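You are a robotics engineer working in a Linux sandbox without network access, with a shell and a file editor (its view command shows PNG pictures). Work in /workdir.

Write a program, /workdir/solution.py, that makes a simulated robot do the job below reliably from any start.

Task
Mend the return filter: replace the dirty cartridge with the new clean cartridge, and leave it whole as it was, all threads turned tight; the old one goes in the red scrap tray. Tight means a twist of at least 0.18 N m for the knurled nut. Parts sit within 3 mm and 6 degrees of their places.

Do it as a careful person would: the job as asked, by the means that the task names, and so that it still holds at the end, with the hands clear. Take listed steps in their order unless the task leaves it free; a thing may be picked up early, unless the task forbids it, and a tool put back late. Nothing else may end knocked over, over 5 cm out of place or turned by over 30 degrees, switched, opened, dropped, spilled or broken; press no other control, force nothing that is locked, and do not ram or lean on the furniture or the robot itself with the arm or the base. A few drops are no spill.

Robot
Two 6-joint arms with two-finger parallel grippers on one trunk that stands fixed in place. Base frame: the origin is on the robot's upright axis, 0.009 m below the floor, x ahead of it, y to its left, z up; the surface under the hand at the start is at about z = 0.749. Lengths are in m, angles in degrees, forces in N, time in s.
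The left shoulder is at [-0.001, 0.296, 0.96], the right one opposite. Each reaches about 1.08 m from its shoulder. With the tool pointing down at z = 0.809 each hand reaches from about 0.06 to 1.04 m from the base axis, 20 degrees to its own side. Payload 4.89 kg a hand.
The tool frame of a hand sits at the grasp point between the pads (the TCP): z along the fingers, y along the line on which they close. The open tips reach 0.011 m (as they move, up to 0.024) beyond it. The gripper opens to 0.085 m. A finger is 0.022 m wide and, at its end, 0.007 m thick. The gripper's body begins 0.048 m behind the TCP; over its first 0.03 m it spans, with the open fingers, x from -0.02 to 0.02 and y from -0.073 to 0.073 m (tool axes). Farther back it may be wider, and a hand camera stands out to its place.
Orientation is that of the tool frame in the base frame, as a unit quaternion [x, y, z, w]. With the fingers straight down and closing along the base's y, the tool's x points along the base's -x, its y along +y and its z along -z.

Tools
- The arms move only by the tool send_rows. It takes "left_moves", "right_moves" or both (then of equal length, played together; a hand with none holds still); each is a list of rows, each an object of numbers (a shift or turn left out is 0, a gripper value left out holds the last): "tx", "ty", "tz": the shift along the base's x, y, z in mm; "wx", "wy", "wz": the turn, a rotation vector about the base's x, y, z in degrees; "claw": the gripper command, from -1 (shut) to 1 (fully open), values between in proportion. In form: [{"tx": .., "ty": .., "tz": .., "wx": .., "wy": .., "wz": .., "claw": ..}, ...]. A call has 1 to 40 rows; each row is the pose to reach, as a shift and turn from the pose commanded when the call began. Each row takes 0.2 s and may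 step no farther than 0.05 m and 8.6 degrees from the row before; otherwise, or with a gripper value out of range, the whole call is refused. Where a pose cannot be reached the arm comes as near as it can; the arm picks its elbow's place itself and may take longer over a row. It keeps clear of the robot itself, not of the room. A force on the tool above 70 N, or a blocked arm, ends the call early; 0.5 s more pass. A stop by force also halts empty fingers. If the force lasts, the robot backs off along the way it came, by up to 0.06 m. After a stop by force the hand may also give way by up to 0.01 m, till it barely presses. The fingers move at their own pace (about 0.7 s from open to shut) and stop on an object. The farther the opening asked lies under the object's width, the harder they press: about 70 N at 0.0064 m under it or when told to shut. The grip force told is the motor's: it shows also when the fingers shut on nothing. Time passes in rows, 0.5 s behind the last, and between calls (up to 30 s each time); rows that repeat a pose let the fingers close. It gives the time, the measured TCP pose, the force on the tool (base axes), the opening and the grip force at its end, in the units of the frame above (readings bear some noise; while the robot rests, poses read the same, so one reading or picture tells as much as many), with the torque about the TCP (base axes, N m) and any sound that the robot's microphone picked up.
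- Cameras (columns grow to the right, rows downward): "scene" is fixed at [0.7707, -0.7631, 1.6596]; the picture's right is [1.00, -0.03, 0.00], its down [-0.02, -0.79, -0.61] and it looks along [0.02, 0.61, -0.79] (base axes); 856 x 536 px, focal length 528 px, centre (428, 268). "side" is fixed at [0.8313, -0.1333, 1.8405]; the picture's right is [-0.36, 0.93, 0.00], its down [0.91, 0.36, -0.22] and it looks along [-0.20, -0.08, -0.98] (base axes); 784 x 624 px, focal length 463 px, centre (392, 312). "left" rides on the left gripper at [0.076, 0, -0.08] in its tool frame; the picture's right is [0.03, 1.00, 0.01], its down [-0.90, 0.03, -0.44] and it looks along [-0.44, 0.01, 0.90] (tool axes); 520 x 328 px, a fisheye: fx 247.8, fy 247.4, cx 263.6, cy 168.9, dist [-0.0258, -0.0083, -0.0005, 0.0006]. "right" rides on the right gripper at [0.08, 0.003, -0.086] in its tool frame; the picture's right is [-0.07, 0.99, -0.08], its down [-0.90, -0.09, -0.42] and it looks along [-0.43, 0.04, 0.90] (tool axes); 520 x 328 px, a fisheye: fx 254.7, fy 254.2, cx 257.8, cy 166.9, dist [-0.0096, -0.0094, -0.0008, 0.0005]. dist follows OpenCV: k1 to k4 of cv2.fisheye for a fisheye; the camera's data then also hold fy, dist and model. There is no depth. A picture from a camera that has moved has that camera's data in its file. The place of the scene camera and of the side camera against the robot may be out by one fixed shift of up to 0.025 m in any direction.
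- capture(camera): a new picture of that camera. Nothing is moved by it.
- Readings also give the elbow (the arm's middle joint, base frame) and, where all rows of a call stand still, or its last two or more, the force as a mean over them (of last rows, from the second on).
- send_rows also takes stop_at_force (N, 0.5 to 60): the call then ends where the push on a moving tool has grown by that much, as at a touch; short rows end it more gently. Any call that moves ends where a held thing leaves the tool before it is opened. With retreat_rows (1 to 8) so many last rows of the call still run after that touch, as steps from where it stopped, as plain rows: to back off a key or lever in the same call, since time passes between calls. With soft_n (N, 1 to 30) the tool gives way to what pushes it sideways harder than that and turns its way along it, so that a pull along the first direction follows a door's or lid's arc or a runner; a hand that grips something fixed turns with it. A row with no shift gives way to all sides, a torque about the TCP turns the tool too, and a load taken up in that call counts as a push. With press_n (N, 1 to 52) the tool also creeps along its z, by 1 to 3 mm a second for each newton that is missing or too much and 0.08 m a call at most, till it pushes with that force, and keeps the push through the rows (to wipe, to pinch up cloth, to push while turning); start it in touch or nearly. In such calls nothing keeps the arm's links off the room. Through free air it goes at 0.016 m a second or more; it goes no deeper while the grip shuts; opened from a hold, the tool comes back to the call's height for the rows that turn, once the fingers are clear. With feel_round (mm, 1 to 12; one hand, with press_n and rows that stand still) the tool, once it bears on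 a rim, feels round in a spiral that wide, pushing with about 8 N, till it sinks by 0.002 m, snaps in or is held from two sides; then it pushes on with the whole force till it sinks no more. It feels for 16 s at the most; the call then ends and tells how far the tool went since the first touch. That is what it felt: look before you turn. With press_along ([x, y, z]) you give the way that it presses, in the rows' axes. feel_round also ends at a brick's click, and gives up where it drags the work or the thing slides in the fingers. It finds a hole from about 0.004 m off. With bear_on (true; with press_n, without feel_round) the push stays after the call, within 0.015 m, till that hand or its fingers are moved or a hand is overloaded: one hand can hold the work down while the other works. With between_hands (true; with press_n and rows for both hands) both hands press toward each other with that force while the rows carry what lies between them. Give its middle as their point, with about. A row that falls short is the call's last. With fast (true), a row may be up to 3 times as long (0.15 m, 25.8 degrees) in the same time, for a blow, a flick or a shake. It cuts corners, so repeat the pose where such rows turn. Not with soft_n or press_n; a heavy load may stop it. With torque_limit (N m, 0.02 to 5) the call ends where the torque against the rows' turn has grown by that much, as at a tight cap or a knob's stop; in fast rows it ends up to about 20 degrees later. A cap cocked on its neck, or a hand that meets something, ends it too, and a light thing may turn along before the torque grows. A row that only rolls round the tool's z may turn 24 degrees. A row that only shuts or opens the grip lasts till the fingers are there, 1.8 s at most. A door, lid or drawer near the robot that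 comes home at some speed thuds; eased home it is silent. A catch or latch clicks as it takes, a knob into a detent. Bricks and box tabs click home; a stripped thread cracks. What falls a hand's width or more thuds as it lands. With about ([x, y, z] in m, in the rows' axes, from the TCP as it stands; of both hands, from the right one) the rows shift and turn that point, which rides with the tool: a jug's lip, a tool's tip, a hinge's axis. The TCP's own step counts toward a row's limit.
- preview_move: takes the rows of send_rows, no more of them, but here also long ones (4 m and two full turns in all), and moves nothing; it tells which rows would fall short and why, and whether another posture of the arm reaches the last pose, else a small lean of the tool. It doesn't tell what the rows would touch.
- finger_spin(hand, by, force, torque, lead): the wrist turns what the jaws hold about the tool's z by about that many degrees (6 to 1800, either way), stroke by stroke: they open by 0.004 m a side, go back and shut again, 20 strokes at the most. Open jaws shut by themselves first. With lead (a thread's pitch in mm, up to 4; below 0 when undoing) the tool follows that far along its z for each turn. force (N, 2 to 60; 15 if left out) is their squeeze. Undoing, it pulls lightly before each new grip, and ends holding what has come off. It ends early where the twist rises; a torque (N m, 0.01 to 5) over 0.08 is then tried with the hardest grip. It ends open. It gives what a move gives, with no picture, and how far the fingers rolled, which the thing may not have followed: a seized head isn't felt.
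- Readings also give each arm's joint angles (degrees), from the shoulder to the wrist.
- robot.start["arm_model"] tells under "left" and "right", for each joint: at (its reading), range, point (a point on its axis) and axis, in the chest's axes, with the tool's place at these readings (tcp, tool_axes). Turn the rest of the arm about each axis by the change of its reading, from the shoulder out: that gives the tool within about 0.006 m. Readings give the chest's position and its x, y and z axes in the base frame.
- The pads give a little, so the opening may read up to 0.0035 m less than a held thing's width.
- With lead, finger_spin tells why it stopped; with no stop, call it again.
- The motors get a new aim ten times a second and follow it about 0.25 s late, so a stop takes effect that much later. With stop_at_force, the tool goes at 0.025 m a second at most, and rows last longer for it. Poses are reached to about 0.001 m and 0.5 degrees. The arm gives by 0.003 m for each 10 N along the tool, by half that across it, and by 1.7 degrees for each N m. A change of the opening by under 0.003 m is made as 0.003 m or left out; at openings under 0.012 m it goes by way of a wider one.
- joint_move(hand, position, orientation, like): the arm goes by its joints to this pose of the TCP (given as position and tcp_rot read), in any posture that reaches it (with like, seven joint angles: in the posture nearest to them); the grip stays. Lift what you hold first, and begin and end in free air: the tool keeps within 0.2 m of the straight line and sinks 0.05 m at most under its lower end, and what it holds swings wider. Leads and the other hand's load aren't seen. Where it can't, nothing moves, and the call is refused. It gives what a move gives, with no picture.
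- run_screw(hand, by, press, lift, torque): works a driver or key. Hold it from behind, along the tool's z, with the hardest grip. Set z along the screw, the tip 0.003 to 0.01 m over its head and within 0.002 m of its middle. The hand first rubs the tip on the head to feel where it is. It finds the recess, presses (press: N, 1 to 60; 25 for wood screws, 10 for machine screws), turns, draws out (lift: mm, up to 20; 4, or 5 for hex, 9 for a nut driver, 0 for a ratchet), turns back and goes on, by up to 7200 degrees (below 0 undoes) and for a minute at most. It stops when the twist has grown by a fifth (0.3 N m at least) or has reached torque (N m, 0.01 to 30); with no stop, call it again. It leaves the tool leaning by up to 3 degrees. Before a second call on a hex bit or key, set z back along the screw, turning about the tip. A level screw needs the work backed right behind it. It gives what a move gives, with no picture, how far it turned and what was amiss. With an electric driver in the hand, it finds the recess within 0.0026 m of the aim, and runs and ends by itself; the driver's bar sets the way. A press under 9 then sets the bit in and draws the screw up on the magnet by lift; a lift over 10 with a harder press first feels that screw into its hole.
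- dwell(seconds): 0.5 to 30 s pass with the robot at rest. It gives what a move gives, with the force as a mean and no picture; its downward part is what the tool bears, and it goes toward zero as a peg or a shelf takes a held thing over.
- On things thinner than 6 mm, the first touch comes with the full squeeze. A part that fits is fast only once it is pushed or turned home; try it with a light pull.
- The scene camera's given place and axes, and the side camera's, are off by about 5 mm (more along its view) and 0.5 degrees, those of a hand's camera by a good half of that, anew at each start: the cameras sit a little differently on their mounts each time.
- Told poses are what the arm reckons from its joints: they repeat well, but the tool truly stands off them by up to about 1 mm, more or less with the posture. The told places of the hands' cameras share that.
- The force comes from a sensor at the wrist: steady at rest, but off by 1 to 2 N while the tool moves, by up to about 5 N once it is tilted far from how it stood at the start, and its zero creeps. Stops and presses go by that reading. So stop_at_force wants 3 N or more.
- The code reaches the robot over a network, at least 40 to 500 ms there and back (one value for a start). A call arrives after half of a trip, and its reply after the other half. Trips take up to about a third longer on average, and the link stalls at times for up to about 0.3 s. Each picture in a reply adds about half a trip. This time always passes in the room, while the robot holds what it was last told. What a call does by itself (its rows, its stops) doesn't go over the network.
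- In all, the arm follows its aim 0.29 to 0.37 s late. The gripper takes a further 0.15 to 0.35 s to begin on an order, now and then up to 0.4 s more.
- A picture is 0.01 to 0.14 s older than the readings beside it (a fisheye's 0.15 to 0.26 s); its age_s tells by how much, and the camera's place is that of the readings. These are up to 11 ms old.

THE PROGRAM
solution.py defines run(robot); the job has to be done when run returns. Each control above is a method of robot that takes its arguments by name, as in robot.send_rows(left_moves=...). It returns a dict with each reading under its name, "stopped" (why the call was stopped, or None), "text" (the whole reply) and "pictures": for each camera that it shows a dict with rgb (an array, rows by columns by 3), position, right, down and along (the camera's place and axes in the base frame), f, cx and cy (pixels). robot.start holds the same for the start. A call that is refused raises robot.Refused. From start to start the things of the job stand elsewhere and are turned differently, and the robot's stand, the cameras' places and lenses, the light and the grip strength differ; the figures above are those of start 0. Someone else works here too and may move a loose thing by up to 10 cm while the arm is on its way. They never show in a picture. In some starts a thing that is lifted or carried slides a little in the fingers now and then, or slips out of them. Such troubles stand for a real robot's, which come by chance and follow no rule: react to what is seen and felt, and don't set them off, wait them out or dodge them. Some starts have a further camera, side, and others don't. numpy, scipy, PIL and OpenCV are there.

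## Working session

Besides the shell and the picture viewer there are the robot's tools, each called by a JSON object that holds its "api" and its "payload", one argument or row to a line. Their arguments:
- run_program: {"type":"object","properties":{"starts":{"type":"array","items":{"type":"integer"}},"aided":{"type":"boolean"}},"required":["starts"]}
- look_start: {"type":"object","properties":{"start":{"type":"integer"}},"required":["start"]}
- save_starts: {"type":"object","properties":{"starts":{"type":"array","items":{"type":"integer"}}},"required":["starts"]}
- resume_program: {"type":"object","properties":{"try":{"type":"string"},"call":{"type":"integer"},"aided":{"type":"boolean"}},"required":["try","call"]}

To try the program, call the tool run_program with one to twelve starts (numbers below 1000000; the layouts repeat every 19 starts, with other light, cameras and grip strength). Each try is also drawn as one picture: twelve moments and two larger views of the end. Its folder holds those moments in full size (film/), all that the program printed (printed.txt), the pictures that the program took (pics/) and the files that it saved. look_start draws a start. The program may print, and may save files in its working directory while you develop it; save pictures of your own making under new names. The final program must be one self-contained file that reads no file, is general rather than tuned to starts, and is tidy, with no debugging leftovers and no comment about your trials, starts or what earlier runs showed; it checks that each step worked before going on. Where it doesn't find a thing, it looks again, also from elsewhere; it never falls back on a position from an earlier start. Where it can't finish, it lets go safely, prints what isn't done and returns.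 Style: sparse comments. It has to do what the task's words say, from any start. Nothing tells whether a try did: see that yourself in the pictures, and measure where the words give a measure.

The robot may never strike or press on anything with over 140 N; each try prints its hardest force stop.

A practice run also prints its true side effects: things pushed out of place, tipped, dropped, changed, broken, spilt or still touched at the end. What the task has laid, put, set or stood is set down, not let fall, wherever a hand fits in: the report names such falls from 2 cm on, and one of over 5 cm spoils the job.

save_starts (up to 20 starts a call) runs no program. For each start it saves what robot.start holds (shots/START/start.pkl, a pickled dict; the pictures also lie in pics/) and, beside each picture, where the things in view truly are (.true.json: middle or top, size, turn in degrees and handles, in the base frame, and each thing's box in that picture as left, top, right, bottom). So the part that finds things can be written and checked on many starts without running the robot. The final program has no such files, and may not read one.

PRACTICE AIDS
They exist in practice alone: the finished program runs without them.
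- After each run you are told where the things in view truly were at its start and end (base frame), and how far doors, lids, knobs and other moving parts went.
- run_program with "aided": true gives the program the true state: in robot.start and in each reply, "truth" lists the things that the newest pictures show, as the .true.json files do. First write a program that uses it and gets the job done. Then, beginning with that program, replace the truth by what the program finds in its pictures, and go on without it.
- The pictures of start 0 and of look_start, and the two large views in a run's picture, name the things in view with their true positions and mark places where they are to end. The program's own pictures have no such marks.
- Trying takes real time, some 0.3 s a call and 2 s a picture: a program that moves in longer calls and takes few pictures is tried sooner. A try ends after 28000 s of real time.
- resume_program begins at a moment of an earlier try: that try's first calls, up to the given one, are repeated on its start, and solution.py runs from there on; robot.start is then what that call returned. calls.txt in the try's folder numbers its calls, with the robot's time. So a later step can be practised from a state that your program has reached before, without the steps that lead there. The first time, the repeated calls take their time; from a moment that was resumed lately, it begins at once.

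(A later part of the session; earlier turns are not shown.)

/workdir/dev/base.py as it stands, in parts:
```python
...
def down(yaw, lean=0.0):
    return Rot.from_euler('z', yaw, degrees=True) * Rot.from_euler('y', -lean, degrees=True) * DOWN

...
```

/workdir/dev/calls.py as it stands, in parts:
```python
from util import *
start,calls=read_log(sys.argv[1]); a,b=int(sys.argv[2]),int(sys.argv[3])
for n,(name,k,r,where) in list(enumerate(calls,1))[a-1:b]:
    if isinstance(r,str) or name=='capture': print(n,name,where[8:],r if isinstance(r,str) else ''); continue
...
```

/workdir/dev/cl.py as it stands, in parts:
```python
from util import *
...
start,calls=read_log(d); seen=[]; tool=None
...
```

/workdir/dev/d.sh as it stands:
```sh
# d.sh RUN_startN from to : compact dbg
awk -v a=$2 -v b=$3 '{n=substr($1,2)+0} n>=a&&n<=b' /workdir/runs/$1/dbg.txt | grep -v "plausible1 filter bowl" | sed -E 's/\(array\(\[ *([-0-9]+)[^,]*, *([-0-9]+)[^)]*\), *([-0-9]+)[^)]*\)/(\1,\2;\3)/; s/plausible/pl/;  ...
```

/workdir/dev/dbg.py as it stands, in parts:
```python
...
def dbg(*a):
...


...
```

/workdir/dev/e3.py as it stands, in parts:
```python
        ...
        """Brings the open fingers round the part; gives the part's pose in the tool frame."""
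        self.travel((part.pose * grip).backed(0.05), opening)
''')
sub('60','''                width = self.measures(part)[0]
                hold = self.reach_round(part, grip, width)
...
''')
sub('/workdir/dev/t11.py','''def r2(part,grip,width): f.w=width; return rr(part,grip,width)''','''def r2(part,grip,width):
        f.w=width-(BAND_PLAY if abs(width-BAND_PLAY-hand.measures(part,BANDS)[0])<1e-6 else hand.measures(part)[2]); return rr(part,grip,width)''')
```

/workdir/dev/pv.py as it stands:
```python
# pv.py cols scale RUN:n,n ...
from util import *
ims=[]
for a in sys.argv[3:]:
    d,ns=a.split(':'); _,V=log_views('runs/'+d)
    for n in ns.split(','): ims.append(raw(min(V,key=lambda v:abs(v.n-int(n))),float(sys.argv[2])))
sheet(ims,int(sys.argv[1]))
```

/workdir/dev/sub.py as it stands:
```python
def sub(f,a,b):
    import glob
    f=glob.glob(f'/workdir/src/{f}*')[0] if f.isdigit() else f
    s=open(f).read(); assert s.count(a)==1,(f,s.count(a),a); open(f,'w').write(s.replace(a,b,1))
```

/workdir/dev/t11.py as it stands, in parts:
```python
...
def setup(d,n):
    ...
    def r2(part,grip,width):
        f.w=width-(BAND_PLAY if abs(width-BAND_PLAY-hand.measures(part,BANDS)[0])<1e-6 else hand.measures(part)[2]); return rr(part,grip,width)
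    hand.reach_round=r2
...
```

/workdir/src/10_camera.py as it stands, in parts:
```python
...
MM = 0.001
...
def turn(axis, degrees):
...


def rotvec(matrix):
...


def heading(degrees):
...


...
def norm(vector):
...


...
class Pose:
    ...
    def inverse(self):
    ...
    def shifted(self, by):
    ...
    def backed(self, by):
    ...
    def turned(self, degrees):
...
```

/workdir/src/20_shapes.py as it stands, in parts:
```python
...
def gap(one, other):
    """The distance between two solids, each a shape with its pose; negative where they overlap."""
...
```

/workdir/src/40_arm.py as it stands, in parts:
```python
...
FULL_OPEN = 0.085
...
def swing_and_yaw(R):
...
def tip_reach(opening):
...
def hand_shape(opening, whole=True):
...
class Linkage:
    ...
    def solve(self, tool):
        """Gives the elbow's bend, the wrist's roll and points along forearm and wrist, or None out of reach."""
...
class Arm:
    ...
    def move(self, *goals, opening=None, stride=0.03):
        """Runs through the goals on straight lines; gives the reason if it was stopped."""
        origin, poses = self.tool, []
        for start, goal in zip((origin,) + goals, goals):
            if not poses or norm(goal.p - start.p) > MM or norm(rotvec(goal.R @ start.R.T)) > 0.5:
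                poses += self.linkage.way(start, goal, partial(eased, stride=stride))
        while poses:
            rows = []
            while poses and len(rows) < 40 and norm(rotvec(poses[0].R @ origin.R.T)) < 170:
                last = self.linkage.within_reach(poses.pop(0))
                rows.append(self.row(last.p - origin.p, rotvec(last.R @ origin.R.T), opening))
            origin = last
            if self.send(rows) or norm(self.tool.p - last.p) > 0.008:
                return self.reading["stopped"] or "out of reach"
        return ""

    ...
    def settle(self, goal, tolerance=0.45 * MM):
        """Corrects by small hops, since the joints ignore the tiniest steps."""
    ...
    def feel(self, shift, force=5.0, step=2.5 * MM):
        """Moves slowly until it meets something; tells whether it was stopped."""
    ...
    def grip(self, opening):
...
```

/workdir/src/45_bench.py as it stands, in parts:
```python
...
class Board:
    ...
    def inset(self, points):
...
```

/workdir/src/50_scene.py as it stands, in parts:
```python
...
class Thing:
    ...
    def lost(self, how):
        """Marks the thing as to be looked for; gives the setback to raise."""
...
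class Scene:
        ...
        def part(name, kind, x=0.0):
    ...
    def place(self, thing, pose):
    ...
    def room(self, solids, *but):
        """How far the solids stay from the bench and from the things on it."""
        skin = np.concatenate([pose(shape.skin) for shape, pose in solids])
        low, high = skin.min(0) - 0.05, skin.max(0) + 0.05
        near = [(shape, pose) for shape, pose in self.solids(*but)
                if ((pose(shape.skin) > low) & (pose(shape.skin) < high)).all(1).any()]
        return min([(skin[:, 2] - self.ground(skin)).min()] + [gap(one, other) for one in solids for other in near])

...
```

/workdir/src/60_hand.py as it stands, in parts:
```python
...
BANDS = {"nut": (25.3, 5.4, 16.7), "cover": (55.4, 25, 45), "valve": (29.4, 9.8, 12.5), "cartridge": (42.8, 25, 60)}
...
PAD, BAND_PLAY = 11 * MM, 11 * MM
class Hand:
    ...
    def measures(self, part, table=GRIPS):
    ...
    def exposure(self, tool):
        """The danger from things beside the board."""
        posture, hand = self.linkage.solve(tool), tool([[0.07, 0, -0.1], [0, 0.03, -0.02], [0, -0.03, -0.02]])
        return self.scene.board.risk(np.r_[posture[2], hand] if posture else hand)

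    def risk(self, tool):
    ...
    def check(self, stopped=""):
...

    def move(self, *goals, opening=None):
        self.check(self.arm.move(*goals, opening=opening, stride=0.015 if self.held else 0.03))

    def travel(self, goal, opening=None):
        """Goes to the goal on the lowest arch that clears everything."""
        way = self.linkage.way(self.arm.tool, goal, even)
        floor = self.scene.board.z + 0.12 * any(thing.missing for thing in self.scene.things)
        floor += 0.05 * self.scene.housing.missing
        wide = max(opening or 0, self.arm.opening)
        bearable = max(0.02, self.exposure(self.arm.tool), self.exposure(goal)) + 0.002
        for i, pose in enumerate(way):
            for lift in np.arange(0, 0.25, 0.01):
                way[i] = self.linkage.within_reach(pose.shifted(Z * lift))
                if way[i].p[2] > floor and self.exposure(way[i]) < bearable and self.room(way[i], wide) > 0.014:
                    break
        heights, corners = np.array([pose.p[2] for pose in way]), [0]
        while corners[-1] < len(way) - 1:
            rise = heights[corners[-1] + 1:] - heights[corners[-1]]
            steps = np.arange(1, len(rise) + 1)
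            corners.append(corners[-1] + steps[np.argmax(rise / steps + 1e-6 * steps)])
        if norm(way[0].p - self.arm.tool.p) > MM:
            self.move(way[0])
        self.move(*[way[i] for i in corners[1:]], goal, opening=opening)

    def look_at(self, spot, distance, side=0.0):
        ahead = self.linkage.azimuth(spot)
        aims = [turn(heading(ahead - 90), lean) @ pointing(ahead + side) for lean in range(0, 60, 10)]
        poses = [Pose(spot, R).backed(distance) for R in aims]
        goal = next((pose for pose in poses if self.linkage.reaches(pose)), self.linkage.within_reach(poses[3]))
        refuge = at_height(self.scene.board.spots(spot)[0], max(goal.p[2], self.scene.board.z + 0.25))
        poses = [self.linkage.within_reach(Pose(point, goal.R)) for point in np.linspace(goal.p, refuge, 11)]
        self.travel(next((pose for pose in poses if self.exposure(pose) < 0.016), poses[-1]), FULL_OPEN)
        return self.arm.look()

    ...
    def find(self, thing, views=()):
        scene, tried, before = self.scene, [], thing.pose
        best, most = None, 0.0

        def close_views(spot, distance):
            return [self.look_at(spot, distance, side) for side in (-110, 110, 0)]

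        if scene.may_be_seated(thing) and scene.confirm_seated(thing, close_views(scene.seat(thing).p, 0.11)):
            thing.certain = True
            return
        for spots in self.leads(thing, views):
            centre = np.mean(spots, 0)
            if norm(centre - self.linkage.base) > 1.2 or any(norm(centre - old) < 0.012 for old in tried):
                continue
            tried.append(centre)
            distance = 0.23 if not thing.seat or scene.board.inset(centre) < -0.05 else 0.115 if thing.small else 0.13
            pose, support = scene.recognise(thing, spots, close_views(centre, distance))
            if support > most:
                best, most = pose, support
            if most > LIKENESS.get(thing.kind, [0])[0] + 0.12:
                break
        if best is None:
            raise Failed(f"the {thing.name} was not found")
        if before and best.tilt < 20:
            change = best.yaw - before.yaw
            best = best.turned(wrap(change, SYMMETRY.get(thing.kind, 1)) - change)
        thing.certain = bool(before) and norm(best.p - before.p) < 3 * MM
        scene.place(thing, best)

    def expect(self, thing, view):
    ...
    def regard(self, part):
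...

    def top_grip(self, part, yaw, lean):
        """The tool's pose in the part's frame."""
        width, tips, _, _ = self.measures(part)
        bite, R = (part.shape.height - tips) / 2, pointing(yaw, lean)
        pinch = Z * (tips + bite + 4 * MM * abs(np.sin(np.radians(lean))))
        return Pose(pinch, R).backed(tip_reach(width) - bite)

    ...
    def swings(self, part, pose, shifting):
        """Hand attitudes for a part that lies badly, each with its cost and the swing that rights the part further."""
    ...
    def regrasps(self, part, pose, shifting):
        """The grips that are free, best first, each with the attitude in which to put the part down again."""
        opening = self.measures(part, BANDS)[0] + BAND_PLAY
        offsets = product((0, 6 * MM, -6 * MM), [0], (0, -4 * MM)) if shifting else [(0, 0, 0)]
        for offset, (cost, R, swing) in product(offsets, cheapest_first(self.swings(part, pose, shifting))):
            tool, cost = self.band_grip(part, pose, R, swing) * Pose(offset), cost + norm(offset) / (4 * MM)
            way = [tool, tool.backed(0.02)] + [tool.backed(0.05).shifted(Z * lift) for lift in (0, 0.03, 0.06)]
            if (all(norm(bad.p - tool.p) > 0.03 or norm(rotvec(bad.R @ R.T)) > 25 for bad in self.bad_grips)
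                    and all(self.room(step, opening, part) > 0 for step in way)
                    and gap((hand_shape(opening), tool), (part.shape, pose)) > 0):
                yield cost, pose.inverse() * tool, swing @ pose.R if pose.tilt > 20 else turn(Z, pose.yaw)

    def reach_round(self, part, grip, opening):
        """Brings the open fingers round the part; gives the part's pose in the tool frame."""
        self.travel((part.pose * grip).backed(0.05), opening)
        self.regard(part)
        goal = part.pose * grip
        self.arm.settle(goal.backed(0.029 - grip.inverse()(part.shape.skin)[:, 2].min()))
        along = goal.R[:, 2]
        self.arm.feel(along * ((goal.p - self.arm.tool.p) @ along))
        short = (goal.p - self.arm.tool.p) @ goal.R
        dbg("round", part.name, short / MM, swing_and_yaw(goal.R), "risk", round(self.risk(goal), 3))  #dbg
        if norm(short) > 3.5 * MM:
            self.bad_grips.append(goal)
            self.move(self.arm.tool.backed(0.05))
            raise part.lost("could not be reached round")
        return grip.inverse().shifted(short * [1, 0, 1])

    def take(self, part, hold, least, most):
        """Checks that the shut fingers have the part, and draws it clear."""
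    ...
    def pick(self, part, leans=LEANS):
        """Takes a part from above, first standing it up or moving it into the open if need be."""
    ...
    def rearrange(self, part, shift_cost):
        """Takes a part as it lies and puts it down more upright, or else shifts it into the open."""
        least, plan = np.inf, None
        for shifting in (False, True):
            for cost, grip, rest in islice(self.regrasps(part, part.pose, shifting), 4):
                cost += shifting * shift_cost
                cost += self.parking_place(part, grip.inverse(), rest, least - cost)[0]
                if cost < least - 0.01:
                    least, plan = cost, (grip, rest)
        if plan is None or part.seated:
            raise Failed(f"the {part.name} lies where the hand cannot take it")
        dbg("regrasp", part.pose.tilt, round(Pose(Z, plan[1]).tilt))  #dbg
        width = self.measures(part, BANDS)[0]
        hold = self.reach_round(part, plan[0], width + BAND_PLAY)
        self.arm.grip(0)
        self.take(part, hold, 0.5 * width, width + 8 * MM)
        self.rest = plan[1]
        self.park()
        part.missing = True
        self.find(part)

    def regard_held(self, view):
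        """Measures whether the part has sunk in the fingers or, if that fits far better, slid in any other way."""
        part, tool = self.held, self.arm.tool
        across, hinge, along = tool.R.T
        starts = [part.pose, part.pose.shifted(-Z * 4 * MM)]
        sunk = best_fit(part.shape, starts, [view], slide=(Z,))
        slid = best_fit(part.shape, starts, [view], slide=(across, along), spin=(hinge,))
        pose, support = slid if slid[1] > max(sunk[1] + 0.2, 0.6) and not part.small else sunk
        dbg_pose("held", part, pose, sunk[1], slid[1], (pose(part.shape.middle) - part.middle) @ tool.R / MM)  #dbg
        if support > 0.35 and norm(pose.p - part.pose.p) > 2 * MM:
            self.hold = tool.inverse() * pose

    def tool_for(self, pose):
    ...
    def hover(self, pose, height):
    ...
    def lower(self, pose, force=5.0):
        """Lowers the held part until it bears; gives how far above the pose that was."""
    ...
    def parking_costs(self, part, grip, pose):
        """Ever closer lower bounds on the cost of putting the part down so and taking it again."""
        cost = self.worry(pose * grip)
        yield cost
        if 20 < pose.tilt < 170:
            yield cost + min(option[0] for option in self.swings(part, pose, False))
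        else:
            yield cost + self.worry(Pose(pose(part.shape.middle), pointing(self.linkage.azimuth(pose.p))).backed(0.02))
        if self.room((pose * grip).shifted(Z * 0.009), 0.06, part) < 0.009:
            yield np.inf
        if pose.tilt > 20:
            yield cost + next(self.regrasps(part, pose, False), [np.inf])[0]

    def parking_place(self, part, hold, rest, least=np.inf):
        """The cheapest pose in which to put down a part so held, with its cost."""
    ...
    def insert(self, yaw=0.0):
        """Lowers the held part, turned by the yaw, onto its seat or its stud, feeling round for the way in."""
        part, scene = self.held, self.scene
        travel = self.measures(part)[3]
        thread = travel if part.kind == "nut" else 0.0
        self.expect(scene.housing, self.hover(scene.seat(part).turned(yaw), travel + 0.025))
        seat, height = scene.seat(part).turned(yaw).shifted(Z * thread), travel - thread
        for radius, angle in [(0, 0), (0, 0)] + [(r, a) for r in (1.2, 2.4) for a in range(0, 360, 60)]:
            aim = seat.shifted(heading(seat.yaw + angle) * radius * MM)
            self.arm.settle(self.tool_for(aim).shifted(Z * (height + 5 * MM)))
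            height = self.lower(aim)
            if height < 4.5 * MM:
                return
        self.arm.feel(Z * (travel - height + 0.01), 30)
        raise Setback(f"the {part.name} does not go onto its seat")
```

```bash
cd /workdir; bash dev/d.sh 018_start49 297 320 190; cd dev; python3 calls.py runs/018_start49 313 318; echo; cd ..; bash dev/d.sh 018_start55 345 356 190;  cd dev; python3 calls.py runs/018_start55 350 354; python3 pv.py 3 0.8 018_start49:299,306,313 018_start55:345,348,350
```

```text
#305 rise -7.516
#305 pl3 far nut [0.7830 -0.2057 0.8189] yaw 2.6 tilt 0 0.2644 [0.02 0.027] | err [131.    6.3  -7.1] T -144.0 tilt 0
#314 fits 180:0.87 0:0.83 45:0.67 90:0.64 45:0.62 45:0.61 90:0.61 90:0.57
#314 free far nut [0.8511 -0.3458 0.7494] yaw 3.5 tilt 179 0.8492 | err [0.1 0.2 0.4] T -127.0 tilt 180
#314 pl3 far nut [0.8512 -0.3458 0.7497] yaw 0.0 tilt 180 0.8715 [0.64 0] | err [0.2 0.2 0.7] T -127.0 tilt 180
#314 regrasp 180 90
#315 SETBACK the arm was stopped: out of reach
#315 regrasp 180 90
#316    reply t 1152  [0.7999 -0.3604 0.8326] w 0.0361 F [-3.1, 3.1, 12.2] : the force on the tool passed its limit at 76 N (the readings are from after the stop)
#316 SETBACK the arm was stopped: : the force on the tool passed its limit at 76 N (the readings are from after the stop)
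#316 regrasp 180 90
#317 SETBACK the arm was stopped: out of reach
#317 regrasp 180 90
#318    reply t 1159  [0.8018 -0.3617 0.8344] w 0.0361 F [-1.4, 2.5, 12.3] : the force on the tool passed its limit at 83 N (the readings are from after the stop)
#318 SETBACK the arm was stopped: : the force on the tool passed its limit at 83 N (the readings are from after the stop)
#318 regrasp 180 90
#319 SETBACK the arm was stopped: out of reach
#319 regrasp 180 90
#320    reply t 1166  [0.8021 -0.3619 0.8362] w 0.0361 F [-2.2, 3.7, 13.3] : the force on the tool passed its limit at 83 N (the readings are from after the stop)
#320 SETBACK the arm was stopped: : the force on the tool passed its limit at 83 N (the readings are from after the stop)
#320 regrasp 180 90
313 move/_dropping_send/send 16 [-5.5, 13.4, 0.4, -0.1, 0.1, -109.8, 1.0]  t 1137.9 [0.8325, -0.3084, 0.99] y-4 s0.2 w 0.0849 F [-0.2, 0.2, 0.9] 
314 capture attempt/find/close_views/look_at/look 
315 move/_dropping_send/send 29 [-33.3, -51.3, -192.1, 71.8, 7.3, -146.4, -0.1]  t 1148.1 [0.8003, -0.3612, 0.8321] y-163 s49.1 w 0.0363 F [1.5, 1.1, 50.6] 
316 move/_dropping_send/send 4 [-1.1, 1.5, -34.2, 3.5, -2.1, -0.5, -0.1]  t 1151.7 [0.7999, -0.3604, 0.8326] y-164 s47.6 w 0.0361 F [-3.1, 3.1, 12.2] stopped in row 4 (right h
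317 move/_dropping_send/send 4 [-0.7, 0.7, -34.7, 4.0, -3.5, 0.2, -0.1]  t 1155.4 [0.8011, -0.3611, 0.8369] y-164 s52.9 w 0.0361 F [-1.1, 5.7, 52.8] 
318 move/_dropping_send/send 4 [-1.9, 1.4, -39.0, 2.8, 1.6, 0.5, -0.1]  t 1158.9 [0.8018, -0.3617, 0.8344] y-164 s49.0 w 0.0361 F [-1.4, 2.5, 12.3] stopped in row 4 (right h

#351 fits 90:0.40 90:0.40 90:0.39 45:0.33 45:0.32 0:0.32 45:0.32 180:0.23
#351 free far nut [0.9375 0.0344 0.7492] yaw 129.7 tilt 85 0.417 | err [-98.5 117.4  -3.8] T 45.0 tilt 90
#351 pl3 far nut [0.9352 0.0429 0.7506] yaw -44.6 tilt 90 0.3999 [0.032 0] | err [-100.8  125.9   -2.4] T 45.0 tilt 90
#352 SETBACK the arm was stopped: out of reach
#353 SETBACK the arm was stopped: out of reach
350 move/_dropping_send/send 16 [3.7, 5.5, -13.2, 18.2, 6.9, -108.4, 1.0]  t 1170.2 [0.8837, 0.023, 0.8797] y20 s10.0 w 0.0853 F [0.4, -1.6, -0.7] 
351 capture attempt/find/close_views/look_at/look 
352 move/_dropping_send/send 26 [-72.9, -224.4, -10.2, 8.1, 9.2, -123.6, 1.0]  t 1177.8 [0.8098, -0.2011, 0.8801] y-103 s1.3 w 0.086 F [-5.5, -2.3, 20.2] 
353 move/_dropping_send/send 3 [0.0, 0.0, 20.0, -0.0, -0.0, -0.0]  t 1179.2 [0.8114, -0.201, 0.8897] y-104 s0.1 w 0.0853 F [0.4, -1.1, -0.6] 
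354 move/_dropping_send/send 3 [0.0, 0.0, 10.0, 0.0, -0.0, 0.0]  t 1180.5 [0.8113, -0.2014, 0.8998] y-104 s0.0 w 0.0853 F [0.2, -1.1, -0.4] 
```

```bash
cd /workdir; bash dev/d.sh 018_start52 60 240 170 | grep -v "fits\|free\|flip\|rise"
```

```text
#61 round far nut [-0.21 -0.1 -0.045] (-0,-0;-47) risk 0.005
#62    reply t 318.9 force:25 by:-1800 lead:-1.25 [0.7610 -0.2801 0.8539] w 0.0355 F [-0.1, 0.2, 0.3] 
#64    reply t 368.4 force:25 by:-1800 lead:-1.25 [0.7602 -0.2803 0.8600] w 0.0244 F [0.3, 0.1, 0.4] it has come off its thread and is still held
#64 take far nut 0.0244 0.02174 0.02674 [-0.00021 0 0.033]
#65 DROP far nut 10 21
#67 SETBACK the far nut slipped out of the fingers
#76 pl3 far nut [0.7611 -0.2806 0.8174] yaw -47.4 tilt 0 0.2645 [0.0067 0.015] | err [-55.9 -80.6  56.4] T -5.0 tilt 180
#85 pl3 far nut [0.8170 -0.1994 0.7610] yaw 0.0 tilt 180 0.707 [0.55 0.12] | err [-0.   0.6  0. ] T -5.0 tilt 180
#85 ===== lay_aside cover
#87 pl1 cover [0.7188 -0.2351 0.8426] yaw -47.6 tilt 0 0.7644 [0.82 0] | err [-0.2  0.9  0.6] T -48.0 tilt 0
#89 round cover [-0.06 -0.11 -0.055] (-0,-0;-47) risk 0
#90 take cover 0.0223 0.02011 0.02511 [-6e-05 0 0.074]
#94 held cover [0.6691 -0.0653 0.8040] yaw -137.4 tilt 0 0.7093 0.7287 [0.00041 0.00094 0.36] | err [ 0.1  0.7 -1. ] T -137.0 tilt 0
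#96 lowered cover [0.0084 -0.29 0.062] (-0,0;-137) risk 0
#99 pl1 cover [0.6695 -0.0654 0.7834] yaw -137.8 tilt 0 0.8074 [0.89 0] | err [ 0.5  0.6 -0.6] T -138.0 tilt 0
#99 ===== lay_aside bypass valve
#101 pl1 bypass valve [0.7192 -0.2350 0.8380] yaw -47.2 tilt 0 0.677 [0.25 0] | err [ 0.2 -0.  -1. ] T -47.0 tilt 0
#107 round bypass valve [0.34 0.56 -0.3] (-0,-0;-47) risk 0.001
#108 take bypass valve 0.0223 0.02011 0.02511 [0.00034 0 0.037]
#112 held bypass valve [0.8491 -0.1248 0.7850] yaw 12.9 tilt 0 0.6979 0.7562 [0.003 -0.0011 0.71] | err [ 0.1  0.2 -2. ] T 13.0 tilt 0
#114 lowered bypass valve [-0.18 0.18 -0.38] (0,-0;12) risk 0
#117 pl1 bypass valve [0.8486 -0.1246 0.7652] yaw 13.1 tilt 0 0.774 [0.33 0.00063] | err [-0.4  0.4  0.2] T 13.0 tilt 0
#117 ===== scrap dirty cartridge
#119 pl1 dirty cartridge [0.7188 -0.2347 0.8041] yaw -47.3 tilt 0 0.8721 [0.24 0] | err [-0.2  0.3  1.1] T -47.0 tilt 0
#121 round dirty cartridge [-0.03 -0.37 0.45] (18,16;-47) risk 0.007
#122 take dirty cartridge 0.0413 0.03851 0.04351 [-0.024 0 0.066]
#123    reply t 495.3 stop_at_force:55 [0.7230 -0.2391 0.8866] w 0.0232 F [0.7, 1.5, 0.9] : the held thing left the tool
#123 SETBACK the arm was stopped: the part sticks
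#124 SETBACK the dirty cartridge slipped out of the fingers
#131 pl3 dirty cartridge [0.7192 -0.2346 0.8020] yaw -47.3 tilt 0 0.7343 [0.28 0] | err [ 0.2  0.4 -1. ] T -47.0 tilt 0
#133 pl1 dirty cartridge [0.7191 -0.2345 0.8035] yaw -47.3 tilt 0 0.8494 [0.23 0] | err [0.1 0.5 0.5] T -47.0 tilt 0
#135 round dirty cartridge [-0.52 -0.28 0.0064] (18,16;-47) risk 0.007
#136 take dirty cartridge 0.0413 0.03851 0.04351 [-0.025 0 0.065]
#138 DROP dirty cartridge 6 36
#140 SETBACK the dirty cartridge slipped out of the fingers
#147 pl3 dirty cartridge [0.7190 -0.2347 0.8014] yaw -47.3 tilt 0 0.1722 [0.5 0.0021] | err [ -8.  -13.7 -42.6] T 69.0 tilt 0
#148 SETBACK the arm was stopped: out of reach
#155 pl3 dirty cartridge [0.7188 -0.2343 0.8053] yaw -47.3 tilt 0 0.1642 [0.81 0.0067] | err [  3.8  11.7 -22.7] T 61.0 tilt 73
#164 pl3 dirty cartridge [0.9944 0.1938 0.7556] yaw -134.3 tilt 87 0.2448 [0.88 0] 
#171 pl3 dirty cartridge [0.7509 -0.2643 0.7958] yaw 0.0 tilt 0 0.2183 [0.22 0.01] | err [ 35.9 -18.3 -32.2] T 61.0 tilt 73
#178 pl3 dirty cartridge [0.7172 -0.2412 0.8324] yaw 154.9 tilt 95 0.442 [0.79 0.0067] | err [2.2 4.8 4.4] T 61.0 tilt 73
#185 pl3 dirty cartridge [0.7150 -0.2442 0.8283] yaw 157.5 tilt 105 0.5199 [0.84 0.0041] | err [0.  1.8 0.3] T 61.0 tilt 73
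#194 pl3 dirty cartridge [0.5294 0.2351 0.7485] yaw 131.8 tilt 87 0.3386 [0.53 0] | err [-185.6  481.1  -79.5] T 61.0 tilt 73
#203 pl3 dirty cartridge [1.1546 -0.1205 0.7612] yaw -160.0 tilt 97 0.4007 [0.59 0] 
#212 pl3 dirty cartridge [1.0292 -0.1676 0.7653] yaw -1.6 tilt 90 0.1992 [0.19 0.056] 
#222 pl3 dirty cartridge [0.5942 -0.1663 0.7843] yaw 132.9 tilt 82 0.1998 [0.025 0.86] | err [-120.8   79.7  -43.7] T 61.0 tilt 73
#231 pl3 dirty cartridge [0.7090 -0.2584 0.8314] yaw -108.9 tilt 90 0.1815 [0.58 0.038] | err [ -6.  -12.4   3.4] T 61.0 tilt 73
```

View /workdir/pics/z.png

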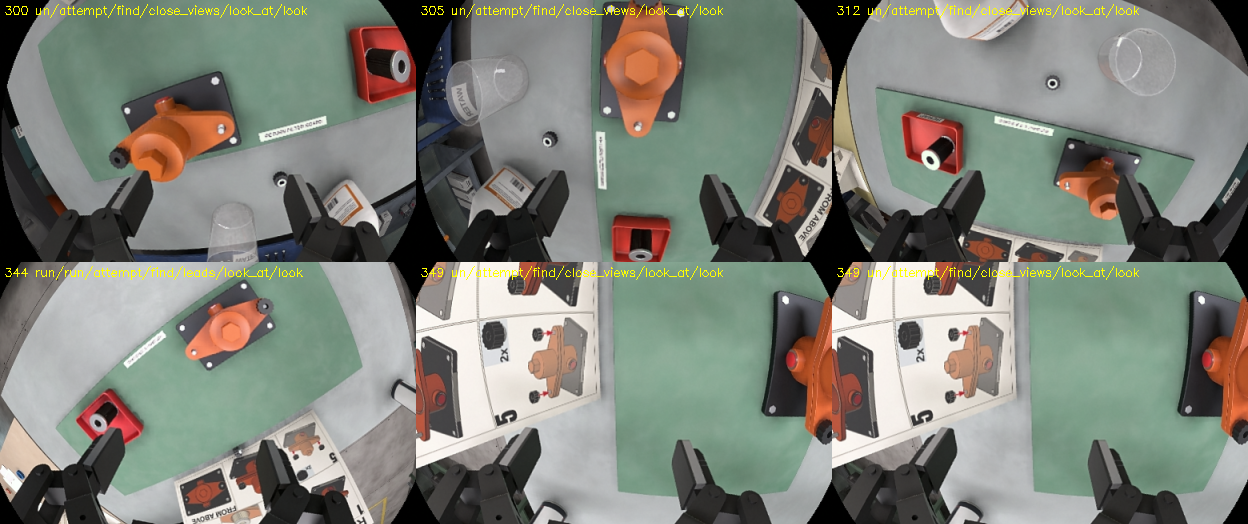

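```bash
cd /workdir/dev; python3 calls.py runs/018_start52 120 126;  python3 calls.py runs/018_start52 146 150; cd ..; grep -B3 -A2 "out of reach" runs/018_start48/dbg.txt | cut -c1-160; bash dev/d.sh 018_start38 195 330 170 | grep -v "fits\|free\|flip\|rise"; bash dev/d.sh 018_start42 150 300 170 | grep  "valve"| grep -v "fits\|free\|flip\|rise"
```

```text
120 move/_dropping_send/send 3 [-5.4, 6.2, -16.9, -0.2, -0.4, -0.1]  t 487.1 [0.7317, -0.2484, 0.8678] y-47 s25.0 w 0.06 F [0.7, 1.9, 1.8] 
121 feel/_dropping_send/send 14 [-8.9, 9.7, -28.2, 0.0, 0.0, 0.0] {'stop_at_force': 5.0} t 490.7 [0.7231, -0.2387, 0.84] y-47 s25.0 w 0.06 F [0.9, 1.7, 1.7] 
122 grip/_dropping_send/send 3 [0.0, 0.0, 0.0, 0.0, 0.0, 0.0, -1.0]  t 492.7 [0.7232, -0.2388, 0.8401] y-47 s25.0 w 0.0413 F [0.7, 1.5, 2.0] 
123 feel/_dropping_send/send 11 [0.0, 0.0, 47.1, 0.0, 0.0, 0.0] {'stop_at_force': 55} t 495.3 [0.723, -0.2391, 0.8866] y-47 s24.9 w 0.0232 F [0.7, 1.5, 0.9] stopped in row 11 (right 
124 move/_dropping_send/send 3 [0.0, 0.0, 10.0, -0.0, -0.0, 0.0]  t 497.3 [0.7228, -0.2391, 0.8969] y-47 s24.9 w 0.0 F [0.7, 1.1, 1.2] 
125 move/_dropping_send/send 13 [-3.8, 4.3, -16.9, -25.3, -5.9, -57.5, 1.0]  t 500.7 [0.7195, -0.2345, 0.8803] y-106 s0.2 w 0.0848 F [0.1, -0.1, 0.2] 
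126 capture attempt/find/close_views/look_at/look 
146 move/_dropping_send/send 16 [1.7, -1.0, -2.3, 0.3, 0.3, -109.4, 1.0]  t 551.5 [0.7196, -0.2344, 0.8816] y5 s0.6 w 0.0848 F [-3.6, 1.4, 16.3] 
147 capture attempt/find/close_views/look_at/look 
148 move/_dropping_send/send 9 [44.7, -38.5, 171.4, -0.5, 0.5, -4.1, 1.0]  t 554.4 [0.7643, -0.2744, 1.0449] y1 s0.7 w 0.0852 F [-0.2, -0.1, 0.2] 
149 move/_dropping_send/send 16 [-45.2, 39.6, -164.9, 0.3, -0.8, -106.3, 1.0]  t 558.4 [0.719, -0.2345, 0.8808] y-105 s0.5 w 0.0852 F [0.3, -0.4, 0.6] 
150 capture attempt/find/close_views/look_at/look 
#202 take cover 0.0537 0.02624 0.06048 [-0.031 1.3e-16 0.0012]
#203 DROP cover 8 15
#205 SETBACK the cover slipped out of the fingers
#206 SETBACK the arm was stopped: out of reach
#216 fits 0:0.80 0:0.80 0:0.44 95:0.22 95:0.17 95:0.16
#216 free cover [0.7373 0.0478 0.7811] yaw 51.7 tilt 0 0.8072 | err [ 0.3 -0.2  0.1] true yaw 52.0 tilt 0
#197 round dirty cartridge [0.44 -0.012 -0.25] (-21,-20;-46) risk 0.018
#198 take dirty cartridge 0.0423 0.02143 0.05086 [-0.037 4.4e-17 0.033]
#201 held dirty cartridge [0.6495 -0.0576 0.8113] yaw 134.7 tilt 0 0.7065 0.7166 [0.23 0.0011 -0.13] | err [-0.5 -0.6  0.3] T -58.0 tilt 179
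#203 lowered dirty cartridge [0.12 0.074 0.068] (42,-43;-135) risk 0.032
#215 pl3 dirty cartridge [0.6500 -0.0569 0.7913] yaw 0.0 tilt 0 0.7554 [0.37 0.036] | err [-0.   0.1  0.3] T -58.0 tilt 180
#217 pl1 dirty cartridge [0.6498 -0.0568 0.7913] yaw 134.0 tilt 0 0.7754 [0.31 0.034] | err [-0.2  0.2  0.3] T -58.0 tilt 180
#220 round dirty cartridge [-0.14 -0.019 -0.42] (2,9;-15) risk 0.004
#221 take dirty cartridge 0.0432 0.04036 0.04536 [-0.01 -1.5e-19 0.07]
#225 held dirty cartridge [0.9925 -0.4291 0.8347] yaw 15.0 tilt 0 0.5603 0.694 [-0.24 -0.0049 1.3] | err [ 0.5 -0.1 -0.3] T -177.0 tilt 180
#225 tray check 171 0
#227 lowered dirty cartridge [0.3703 -0.4771 0.8000] (7,-7;-135) risk 0.016
#231 pl1 dirty cartridge [0.9927 -0.4293 0.7953] yaw 15.0 tilt 0 0.7651 [0.39 0] | err [-0.3  0.7 -0.7] T -177.0 tilt 180
#231 tray check 258 0
#231 ===== fit clean cartridge
#233 pl1 clean cartridge [0.9127 -0.3002 0.7913] yaw 0.0 tilt 0 0.6793 [0.47 0.028] | err [-0.3 -0.2  0.3] T -47.0 tilt 0
#239 round clean cartridge [0.18 -0.75 0.22] (-0,-0;-45) risk 0.01
#240 take clean cartridge 0.0432 0.04036 0.04536 [0.00018 -5.8e-35 0.071]
#243 held clean cartridge [0.7394 -0.1875 0.8769] yaw 58.0 tilt 0 0.6264 0.6207 [0.00065 0.0018 0.42] | err [ 0.4  0.5 -0.1] T 11.0 tilt 0
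#246 lowered clean cartridge [0.28 0.049 7.6] (0,-0;12) risk 0.032
#248 lowered clean cartridge [0.48 0.25 7.4] (0,-0;12) risk 0.032
#251 lowered clean cartridge [-0.26 -0.67 7.5] (0,-0;12) risk 0.032
#255 lowered clean cartridge [0.34 -0.31 7.7] (0,-0;12) risk 0.032
#259 lowered clean cartridge [0.48 0.6 7.4] (0,-0;12) risk 0.032
#264 lowered clean cartridge [-0.28 0.26 7.5] (0,-0;12) risk 0.032
#270 lowered clean cartridge [-0.68 0.31 7.5] (0,-0;12) risk 0.032
#274 lowered clean cartridge [-0.62 -0.31 7.4] (0,-0;12) risk 0.032
#280 lowered clean cartridge [1 -0.68 7.9] (0,-0;12) risk 0.032
#286 lowered clean cartridge [-0.8 0.53 7.8] (0,-0;12) risk 0.032
#292 lowered clean cartridge [-0.22 -0.74 7.6] (0,-0;12) risk 0.032
#295 lowered clean cartridge [-0.039 0.58 7.5] (0,-0;12) risk 0.032
#301 lowered clean cartridge [0.86 -0.23 7.6] (0,-0;12) risk 0.032
#307 lowered clean cartridge [0.58 -0.96 7.9] (0,-0;12) risk 0.032
#308 SETBACK the clean cartridge does not go onto its seat
#309 DROP clean cartridge 9 23
#311 SETBACK the clean cartridge slipped out of the fingers
#318 pl3 clean cartridge [0.7394 -0.1872 0.8077] yaw -47.2 tilt 0 0.1845 [0.043 0.021] | err [-166.6  181.8   28.7] T 133.0 tilt 90
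#327 pl3 clean cartridge [0.9057 -0.3689 0.7784] yaw -47.1 tilt 90 0.6893 [0.81 0.043] | err [-0.3  0.1 -0.6] T 133.0 tilt 90
#156 pl3 bypass valve [0.7017 0.0624 0.8352] yaw -4.9 tilt 0 0.1211 [0 0.016] | err [  28.7 -133.6   79.2] T -163.0 tilt 54
#165 pl3 bypass valve [0.6730 0.1961 0.7557] yaw 53.4 tilt 54 0.6924 [0.37 0.014] | err [ 0.   0.1 -0.3] T -163.0 tilt 54
#293 ===== fit bypass valve
```

```bash
cd /workdir/dev; python3 cl.py runs/018_start38 "clean" 238 310 | head; python3 calls.py runs/018_start48 204 207; cat > t25.py <<'EOF'
from t11 import *
hand,scene=setup('runs/018_start38',311); p=scene['clean cartridge']
R=turn(Z,-47.1)@turn(X,90); scene.place(p,Pose(np.array([0.9057,-0.3689,0.7784])-R@p.shape.middle,R))
print({t.name:(t.missing,round(gap(t.solid,p.solid),3)) for t in scene.things})
for sh in (False,True):
    rg=list(islice(hand.regrasps(p,p.pose,sh),4)); print(sh,len(rg))
    for c,g,r in rg: print(c,swing_and_yaw((p.pose*g).R),hand.parking_place(p,g.inverse(),r)[0])
for t in scene.things: print(t.name,np.round(scene.housing.pose.inverse()(t.middle),3))
EOF
python3 t25.py
```

```text
241 903.1 [ 0.913 -0.3    0.826] tilt 0 yaw -47.0 tool [ 0.913 -0.3    0.863] ['pick', 'take', 'feel']
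242 909.3 [ 0.739 -0.188  0.877] tilt 0 yaw 11.0 tool [ 0.74  -0.187  0.914] ['fit', 'insert', 'hover']
244 911.3 [ 0.739 -0.187  0.857] tilt 0 yaw 11.0 tool [ 0.74  -0.187  0.894] ['fit', 'insert', 'settle']
246 917.5 [ 0.74  -0.187  0.809] tilt 0 yaw 2.0 tool [ 0.74  -0.187  0.854] ['insert', 'lower', 'feel']
247 919.2 [ 0.739 -0.187  0.814] tilt 0 yaw 2.0 tool [ 0.74  -0.187  0.859] ['fit', 'insert', 'settle']
284 981.3 [ 0.736 -0.184  0.814] tilt 1 yaw 1.0 tool [ 0.737 -0.184  0.859] ['fit', 'insert', 'settle']
302 1011.5 [ 0.742 -0.19   0.814] tilt 1 yaw 1.0 tool [ 0.743 -0.189  0.859] ['fit', 'insert', 'settle']
308 1024.7 [ 0.742 -0.189  0.854] tilt 2 yaw 2.0 tool [ 0.743 -0.188  0.899] ['fit', 'insert', 'feel']
309 1026.8 [ 0.742 -0.189  0.864] tilt 2 yaw 2.0 tool [ 0.743 -0.188  0.909] ['park', 'hover']
310 1030.3 [ 0.915 -0.379  0.779] tilt 90 yaw 133.0 tool [ 0.82  -0.234  0.923] ['park', 'hover']
204 move/_dropping_send/send 12 [-77.8, 85.7, -7.6, 0.2, -0.3, -24.2, 0.5]  t 876.2 [0.7743, 0.0103, 0.8212] y53 s13.1 w 0.0664 F [4.6, -2.7, 8.1] 
205 move/_dropping_send/send 3 [0.0, 0.0, 0.0, 0.0, 0.0, 0.0, -1.0]  t 878.7 [0.775, 0.0118, 0.8313] y53 s12.6 w 0.0076 F [2.7, -0.3, 25.8] 
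206 move/_dropping_send/send 4 [0.0, 0.0, 50.0, 0.0, -0.0, -0.0]  t 880.5 [0.7726, 0.0102, 0.8656] y53 s13.3 w 0.0076 F [0.8, -0.4, -2.4] 
207 move/_dropping_send/send 3 [0.0, 0.0, 10.0, 0.0, -0.0, -0.0]  t 882.1 [0.7728, 0.0102, 0.8761] y53 s13.2 w 0.0076 F [1.4, -0.4, -2.7] 
{'filter bowl': (False, np.float64(0.146)), 'scrap tray': (False, np.float64(0.012)), 'clean cartridge': (False, np.float64(-0.0)), 'near nut': (False, np.float64(0.337)), 'far nut': (False, np.float64(0.303)), 'cover': (False, np.float64(0.138)), 'bypass valve': (False, np.float64(0.37)), 'dirty cartridge': (False, np.float64(0.062))}
False 0
True 0
filter bowl [0.    0.    0.039]
scrap tray [0.35  0.021 0.015]
clean cartridge [ 0.246 -0.001  0.021]
near nut [-0.125  0.069  0.008]
far nut [-0.091  0.152  0.008]
cover [0.01  0.114 0.032]
bypass valve [-0.161  0.137  0.013]
dirty cartridge [0.35  0.021 0.038]
```

```bash
cd /workdir/dev; cat > e6.py <<'EOF'
from sub import sub
sub('60','''        posture, hand = self.linkage.solve(tool), tool([[0.07, 0, -0.1], [0, 0.03, -0.02], [0, -0.03, -0.02]])
        return self.scene.board.risk(np.r_[posture[2], hand] if posture else hand)
''','''        posture, hand = self.linkage.solve(tool), tool([[0.07, 0, -0.1], [0, 0.03, -0.02], [0, -0.03, -0.02]])
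        return np.hypot(self.scene.board.risk(hand), self.scene.board.risk(posture[2]) if posture else 0.0)
''')
sub('60','''    def move(self, *goals, opening=None):
        self.check(self.arm.move(*goals, opening=opening, stride=0.015 if self.held else 0.03))
''','''    def move(self, *goals, opening=None):
        stopped = self.arm.move(*goals, opening=opening, stride=0.015 if self.held else 0.03)
        self.check()
        if stopped:
            self.arm.feel(Z * 0.04, 30, 5 * MM)
            self.check(stopped)

    def in_the_clear(self, tool, opening):
        """Whether the hand is well away from all things, even if those that are missing lie on top of others."""
        astray = [0.035 if thing.small else 0.075 if thing.seat else 0.13
                  for thing in self.scene.things if thing.missing]
        return self.room(tool, opening) > 0.014 + max(astray, default=0)
''')
sub('60','''        floor = self.scene.board.z + 0.12 * any(thing.missing for thing in self.scene.things)
        floor += 0.05 * self.scene.housing.missing
''','')
sub('60','''                if way[i].p[2] > floor and self.exposure(way[i]) < bearable and self.room(way[i], wide) > 0.014:''','''                if self.exposure(way[i]) < bearable and self.in_the_clear(way[i], wide):''')
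sub('60','''        self.travel(next((pose for pose in poses if self.exposure(pose) < 0.016), poses[-1]), FULL_OPEN)
''','''        safe = (pose for pose in poses if self.exposure(pose) < 0.016 and self.in_the_clear(pose, FULL_OPEN))
        self.travel(next(safe, poses[-1]), FULL_OPEN)
''')
sub('50','''        low, high = skin.min(0) - 0.05, skin.max(0) + 0.05
''','''        low, high = skin.min(0) - [0.05, 0.05, 0.1], skin.max(0) + 0.05
''')
sub('40','''or "out of reach"''','''or "it fell short"''')
# general jaws width
sub('60','''        """The grips that are free, best first, each with the attitude in which to put the part down again."""
        opening = self.measures(part, BANDS)[0] + BAND_PLAY
''','''        """The grips that are free, best first, each with its width and the attitude for putting the part down."""
''')
sub('60','''            way = [tool, tool.backed(0.02)] + [tool.backed(0.05).shifted(Z * lift) for lift in (0, 0.03, 0.06)]
            if (all(norm(bad.p - tool.p) > 0.03 or norm(rotvec(bad.R @ R.T)) > 25 for bad in self.bad_grips)
                    and all(self.room(step, opening, part) > 0 for step in way)
                    and gap((hand_shape(opening), tool), (part.shape, pose)) > 0):
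                yield cost, pose.inverse() * tool, swing @ pose.R if pose.tilt > 20 else turn(Z, pose.yaw)
''','''            x, y, z = tool.inverse()(pose(np.r_[part.shape.skin, part.shape.rims[0]])).T
            pinched = np.r_[0, y[(np.abs(x) < PAD) & (z < tip_reach(0))]]
            tool, width = tool * Pose(Y * (pinched.min() + pinched.max()) / 2), round(np.ptp(pinched), 3)
            way = [tool, tool.backed(0.02)] + [tool.backed(0.05).shifted(Z * lift) for lift in (0, 0.03, 0.06)]
            if (width + BAND_PLAY < FULL_OPEN and self.untried(tool)
                    and all(self.room(step, width + BAND_PLAY, part) > 0 for step in way)
                    and gap((hand_shape(width + BAND_PLAY), tool), (part.shape, pose)) > 0):
                yield cost, pose.inverse() * tool, width, swing @ pose.R if pose.tilt > 20 else turn(Z, pose.yaw)
''')
sub('60','''    def top_grip(self, part, yaw, lean):''','''    def untried(self, tool):
        return all(norm(bad.p - tool.p) > 0.03 or norm(rotvec(bad.R @ tool.R.T)) > 25 for bad in self.bad_grips)

    def top_grip(self, part, yaw, lean):''')
sub('60','''        self.travel((part.pose * grip).backed(0.05), opening)
        self.regard(part)
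''','''        self.bad_grips.append(part.pose * grip)
        self.travel((part.pose * grip).backed(0.05), opening)
        self.regard(part)
''')
sub('60','''            self.bad_grips.append(goal)
            self.move(self.arm.tool.backed(0.05))
            raise part.lost("could not be reached round")
''','''            self.move(self.arm.tool.backed(0.05))
            raise part.lost("could not be reached round")
        self.bad_grips.pop()
''')
sub('60','''            for cost, grip, rest in islice(self.regrasps(part, part.pose, shifting), 4):
''','''            for cost, grip, width, rest in islice(self.regrasps(part, part.pose, shifting), 4):
''')
sub('60','''        for shifting in (False, True):
''','''        for shifting in (False, True) if self.scene.board.inset(part.middle) > 0 else (True,):
''')
sub('60','''least, plan = cost, (grip, rest)''','''least, plan = cost, (grip, width, rest)''')
sub('60','''        dbg("regrasp", part.pose.tilt, round(Pose(Z, plan[1]).tilt))  #dbg
        width = self.measures(part, BANDS)[0]
        hold = self.reach_round(part, plan[0], width + BAND_PLAY)
        self.arm.grip(0)
        self.take(part, hold, 0.5 * width, width + 8 * MM)
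        self.rest = plan[1]
''','''        grip, width, rest = plan
        dbg("regrasp", part.pose.tilt, round(Pose(Z, rest).tilt), width)  #dbg
        hold = self.reach_round(part, grip, width + BAND_PLAY)
        self.arm.grip(0)
        self.take(part, hold, 0.5 * width, width + 8 * MM)
        self.rest = rest
''')
sub('60','''min(option[0] for option in self.swings(part, pose, False))''','''min((option[0] for option in self.swings(part, pose, False)), default=np.inf)''')
sub('60','''        if self.room((pose * grip).shifted(Z * 0.009), 0.06, part) < 0.009:''','''        if self.room((pose * grip).shifted(Z * 0.009), 0.06 if part.small else FULL_OPEN, part) < 0.009:''')
sub('60','''        starts = [part.pose, part.pose.shifted(-Z * 4 * MM)]
''','''        starts = [part.pose.shifted(-Z * by * MM) for by in ((0, 4) if part.kind == "nut" else (0, 4, 8))]
''')
sub('60','''        if before and best.tilt < 20:
''','''        if thing.kind == "cartridge" and best.tilt > 91:
            best = best * Pose(Z * thing.shape.height, turn(X, 180))
        if before and best.tilt < 20:
''')
sub('60','''        self.expect(scene.housing, self.hover(scene.seat(part).turned(yaw), travel + 0.025))
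        seat, height = scene.seat(part).turned(yaw).shifted(Z * thread), travel - thread
        for radius, angle in [(0, 0), (0, 0)] + [(r, a) for r in (1.2, 2.4) for a in range(0, 360, 60)]:
            aim = seat.shifted(heading(seat.yaw + angle) * radius * MM)
            self.arm.settle(self.tool_for(aim).shifted(Z * (height + 5 * MM)))
            height = self.lower(aim)
            if height < 4.5 * MM:
                return
        self.arm.feel(Z * (travel - height + 0.01), 30)
''','''        for offsets in ([(0, 0)], [(0, 0), *product((1.2, 2.4), range(0, 360, 60))]):
            self.expect(scene.housing, self.hover(scene.seat(part).turned(yaw), travel + 0.025))
            seat, height = scene.seat(part).turned(yaw).shifted(Z * thread), travel - thread
            for radius, angle in offsets:
                aim = seat.shifted(heading(seat.yaw + angle) * radius * MM)
                self.arm.settle(self.tool_for(aim).shifted(Z * (height + 5 * MM)))
                height = self.lower(aim)
                if height < 4.5 * MM:
                    return
            self.arm.feel(Z * (travel - height + 0.01), 30)
''')
sub('/workdir/dev/t11.py','''f.w=width-(BAND_PLAY if abs(width-BAND_PLAY-hand.measures(part,BANDS)[0])<1e-6 else hand.measures(part)[2])''','''f.w=width-(BAND_PLAY if abs(width-hand.measures(part)[2]-hand.measures(part)[0])>1e-6 else hand.measures(part)[2])''')
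EOF
python3 e6.py; cat > t25.py <<'EOF'
from t11 import *
def case(d,n,name,mid,R):
    hand,scene=setup(d,n); p=scene[name]
    scene.place(p,Pose(np.array(mid)-R@p.shape.middle,R)) if mid else None
    print('==',d,name,{t.name:round(float(gap(t.solid,p.solid)),3) for t in scene.things if gap(t.solid,p.solid)<0.03 and t is not p}); t0=time.time()
    try: hand.pick(p)
    except Failed as e: print('FAILED',e)
    print('time',time.time()-t0)
case('runs/018_start38',311,'clean cartridge',[0.9057,-0.3689,0.7784],turn(Z,-47.1)@turn(X,90))
case('runs/018_start38',311,'clean cartridge',[0.918,-0.382,0.7784],turn(Z,43)@turn(X,90))
case('runs/018_start42',293,'bypass valve',None,None)
case('runs/018_start49',315,'far nut',None,None)
case('runs/018_start52',148,'dirty cartridge',[0.7150,-0.2442,0.8283],turn(Z,157.5)@turn(X,105)@turn(X,180))
case('runs/016_start17',284,'bypass valve',[0.8087,-0.1613,0.769],turn(Z,22.7))
EOF
python3 t25.py 2>&1 | sed -E 's/\(array\(\[ *([-0-9]+)[^,]*, *([-0-9]+)[^)]*\), *([-0-9]+)[^)]*\)/(\1,\2;\3)/' | grep -v take
```

```text
== runs/018_start38 clean cartridge {'scrap tray': 0.012}
#0 regrasp 90 90 0.068
#3 round clean cartridge [0 0 0] (9,9;-47) risk 0.018
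#9 lowered clean cartridge [0 0 -8] (3,12;-17) risk 0.014
#11 regrasp 90 0 0.042
#14 round clean cartridge [-2.2e-14 1.6e-14 -4.8e-14] (62,-19;-107) risk 0.022
#21 lowered clean cartridge [0 0 -8] (18,17;132) risk 0.016
#28 round clean cartridge [0 0 0] (0,-0;-47) risk 0.014
time 7.051185607910156
== runs/018_start38 clean cartridge {'scrap tray': -0.014}
#30 regrasp 90 90 0.068
#33 round clean cartridge [0 0 0] (2,-2;-137) risk 0.02
#40 lowered clean cartridge [0 0 -8] (-2,-2;133) risk 0.02
#42 regrasp 90 0 0.042
#46 round clean cartridge [0 0 0] (41,-44;-137) risk 0.022
#52 lowered clean cartridge [0 0 -8] (21,20;133) risk 0.016
#59 round clean cartridge [0 0 0] (-0,0;-46) risk 0.014
time 7.413043737411499
== runs/018_start42 bypass valve {'cover': -0.0}
time 3.152085542678833
== runs/018_start49 far nut {}
#61 regrasp 180 180 0.025
#64 round far nut [0 0 0] (-44,0;90) risk 0.018
#70 lowered far nut [0 0 -8] (-38,-22;119) risk 0
#72 regrasp 180 90 0.025
#75 round far nut [-1.7e-14 -7.2e-15 -2.1e-14] (-50,-13;105) risk 0
#80 lowered far nut [0 0 -8] (9,36;165) risk 0.001
#82 regrasp 90 0 0.025
#85 round far nut [0 0 0] (-14,-54;165) risk 0.01
#90 lowered far nut [0 0 -8] (8,32;165) risk 0
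#95 round far nut [0 0 0] (-0,-0;1) risk 0
time 34.263808488845825
== runs/018_start52 dirty cartridge {'filter bowl': -0.004}
#97 regrasp 75 0 0.04
#99 round dirty cartridge [0 0 0] (47,-19;-112) risk 0.022
#105 lowered dirty cartridge [0 0 -8] (-23,-3;-82) risk 0.006
#111 round dirty cartridge [0 0 0] (0,-0;-52) risk 0
time 2.6167004108428955
== runs/016_start17 bypass valve {'filter bowl': 0.001, 'clean cartridge': 0.017}
#113 regrasp 0 0 0.029
#116 round bypass valve [0 0 0] (-3,13;14) risk 0.005
#122 lowered bypass valve [0 0 -8] (-13,-3;105) risk 0.015
#128 round bypass valve [0 0 0] (-0,-0;-67) risk 0.012
time 3.4539620876312256
```

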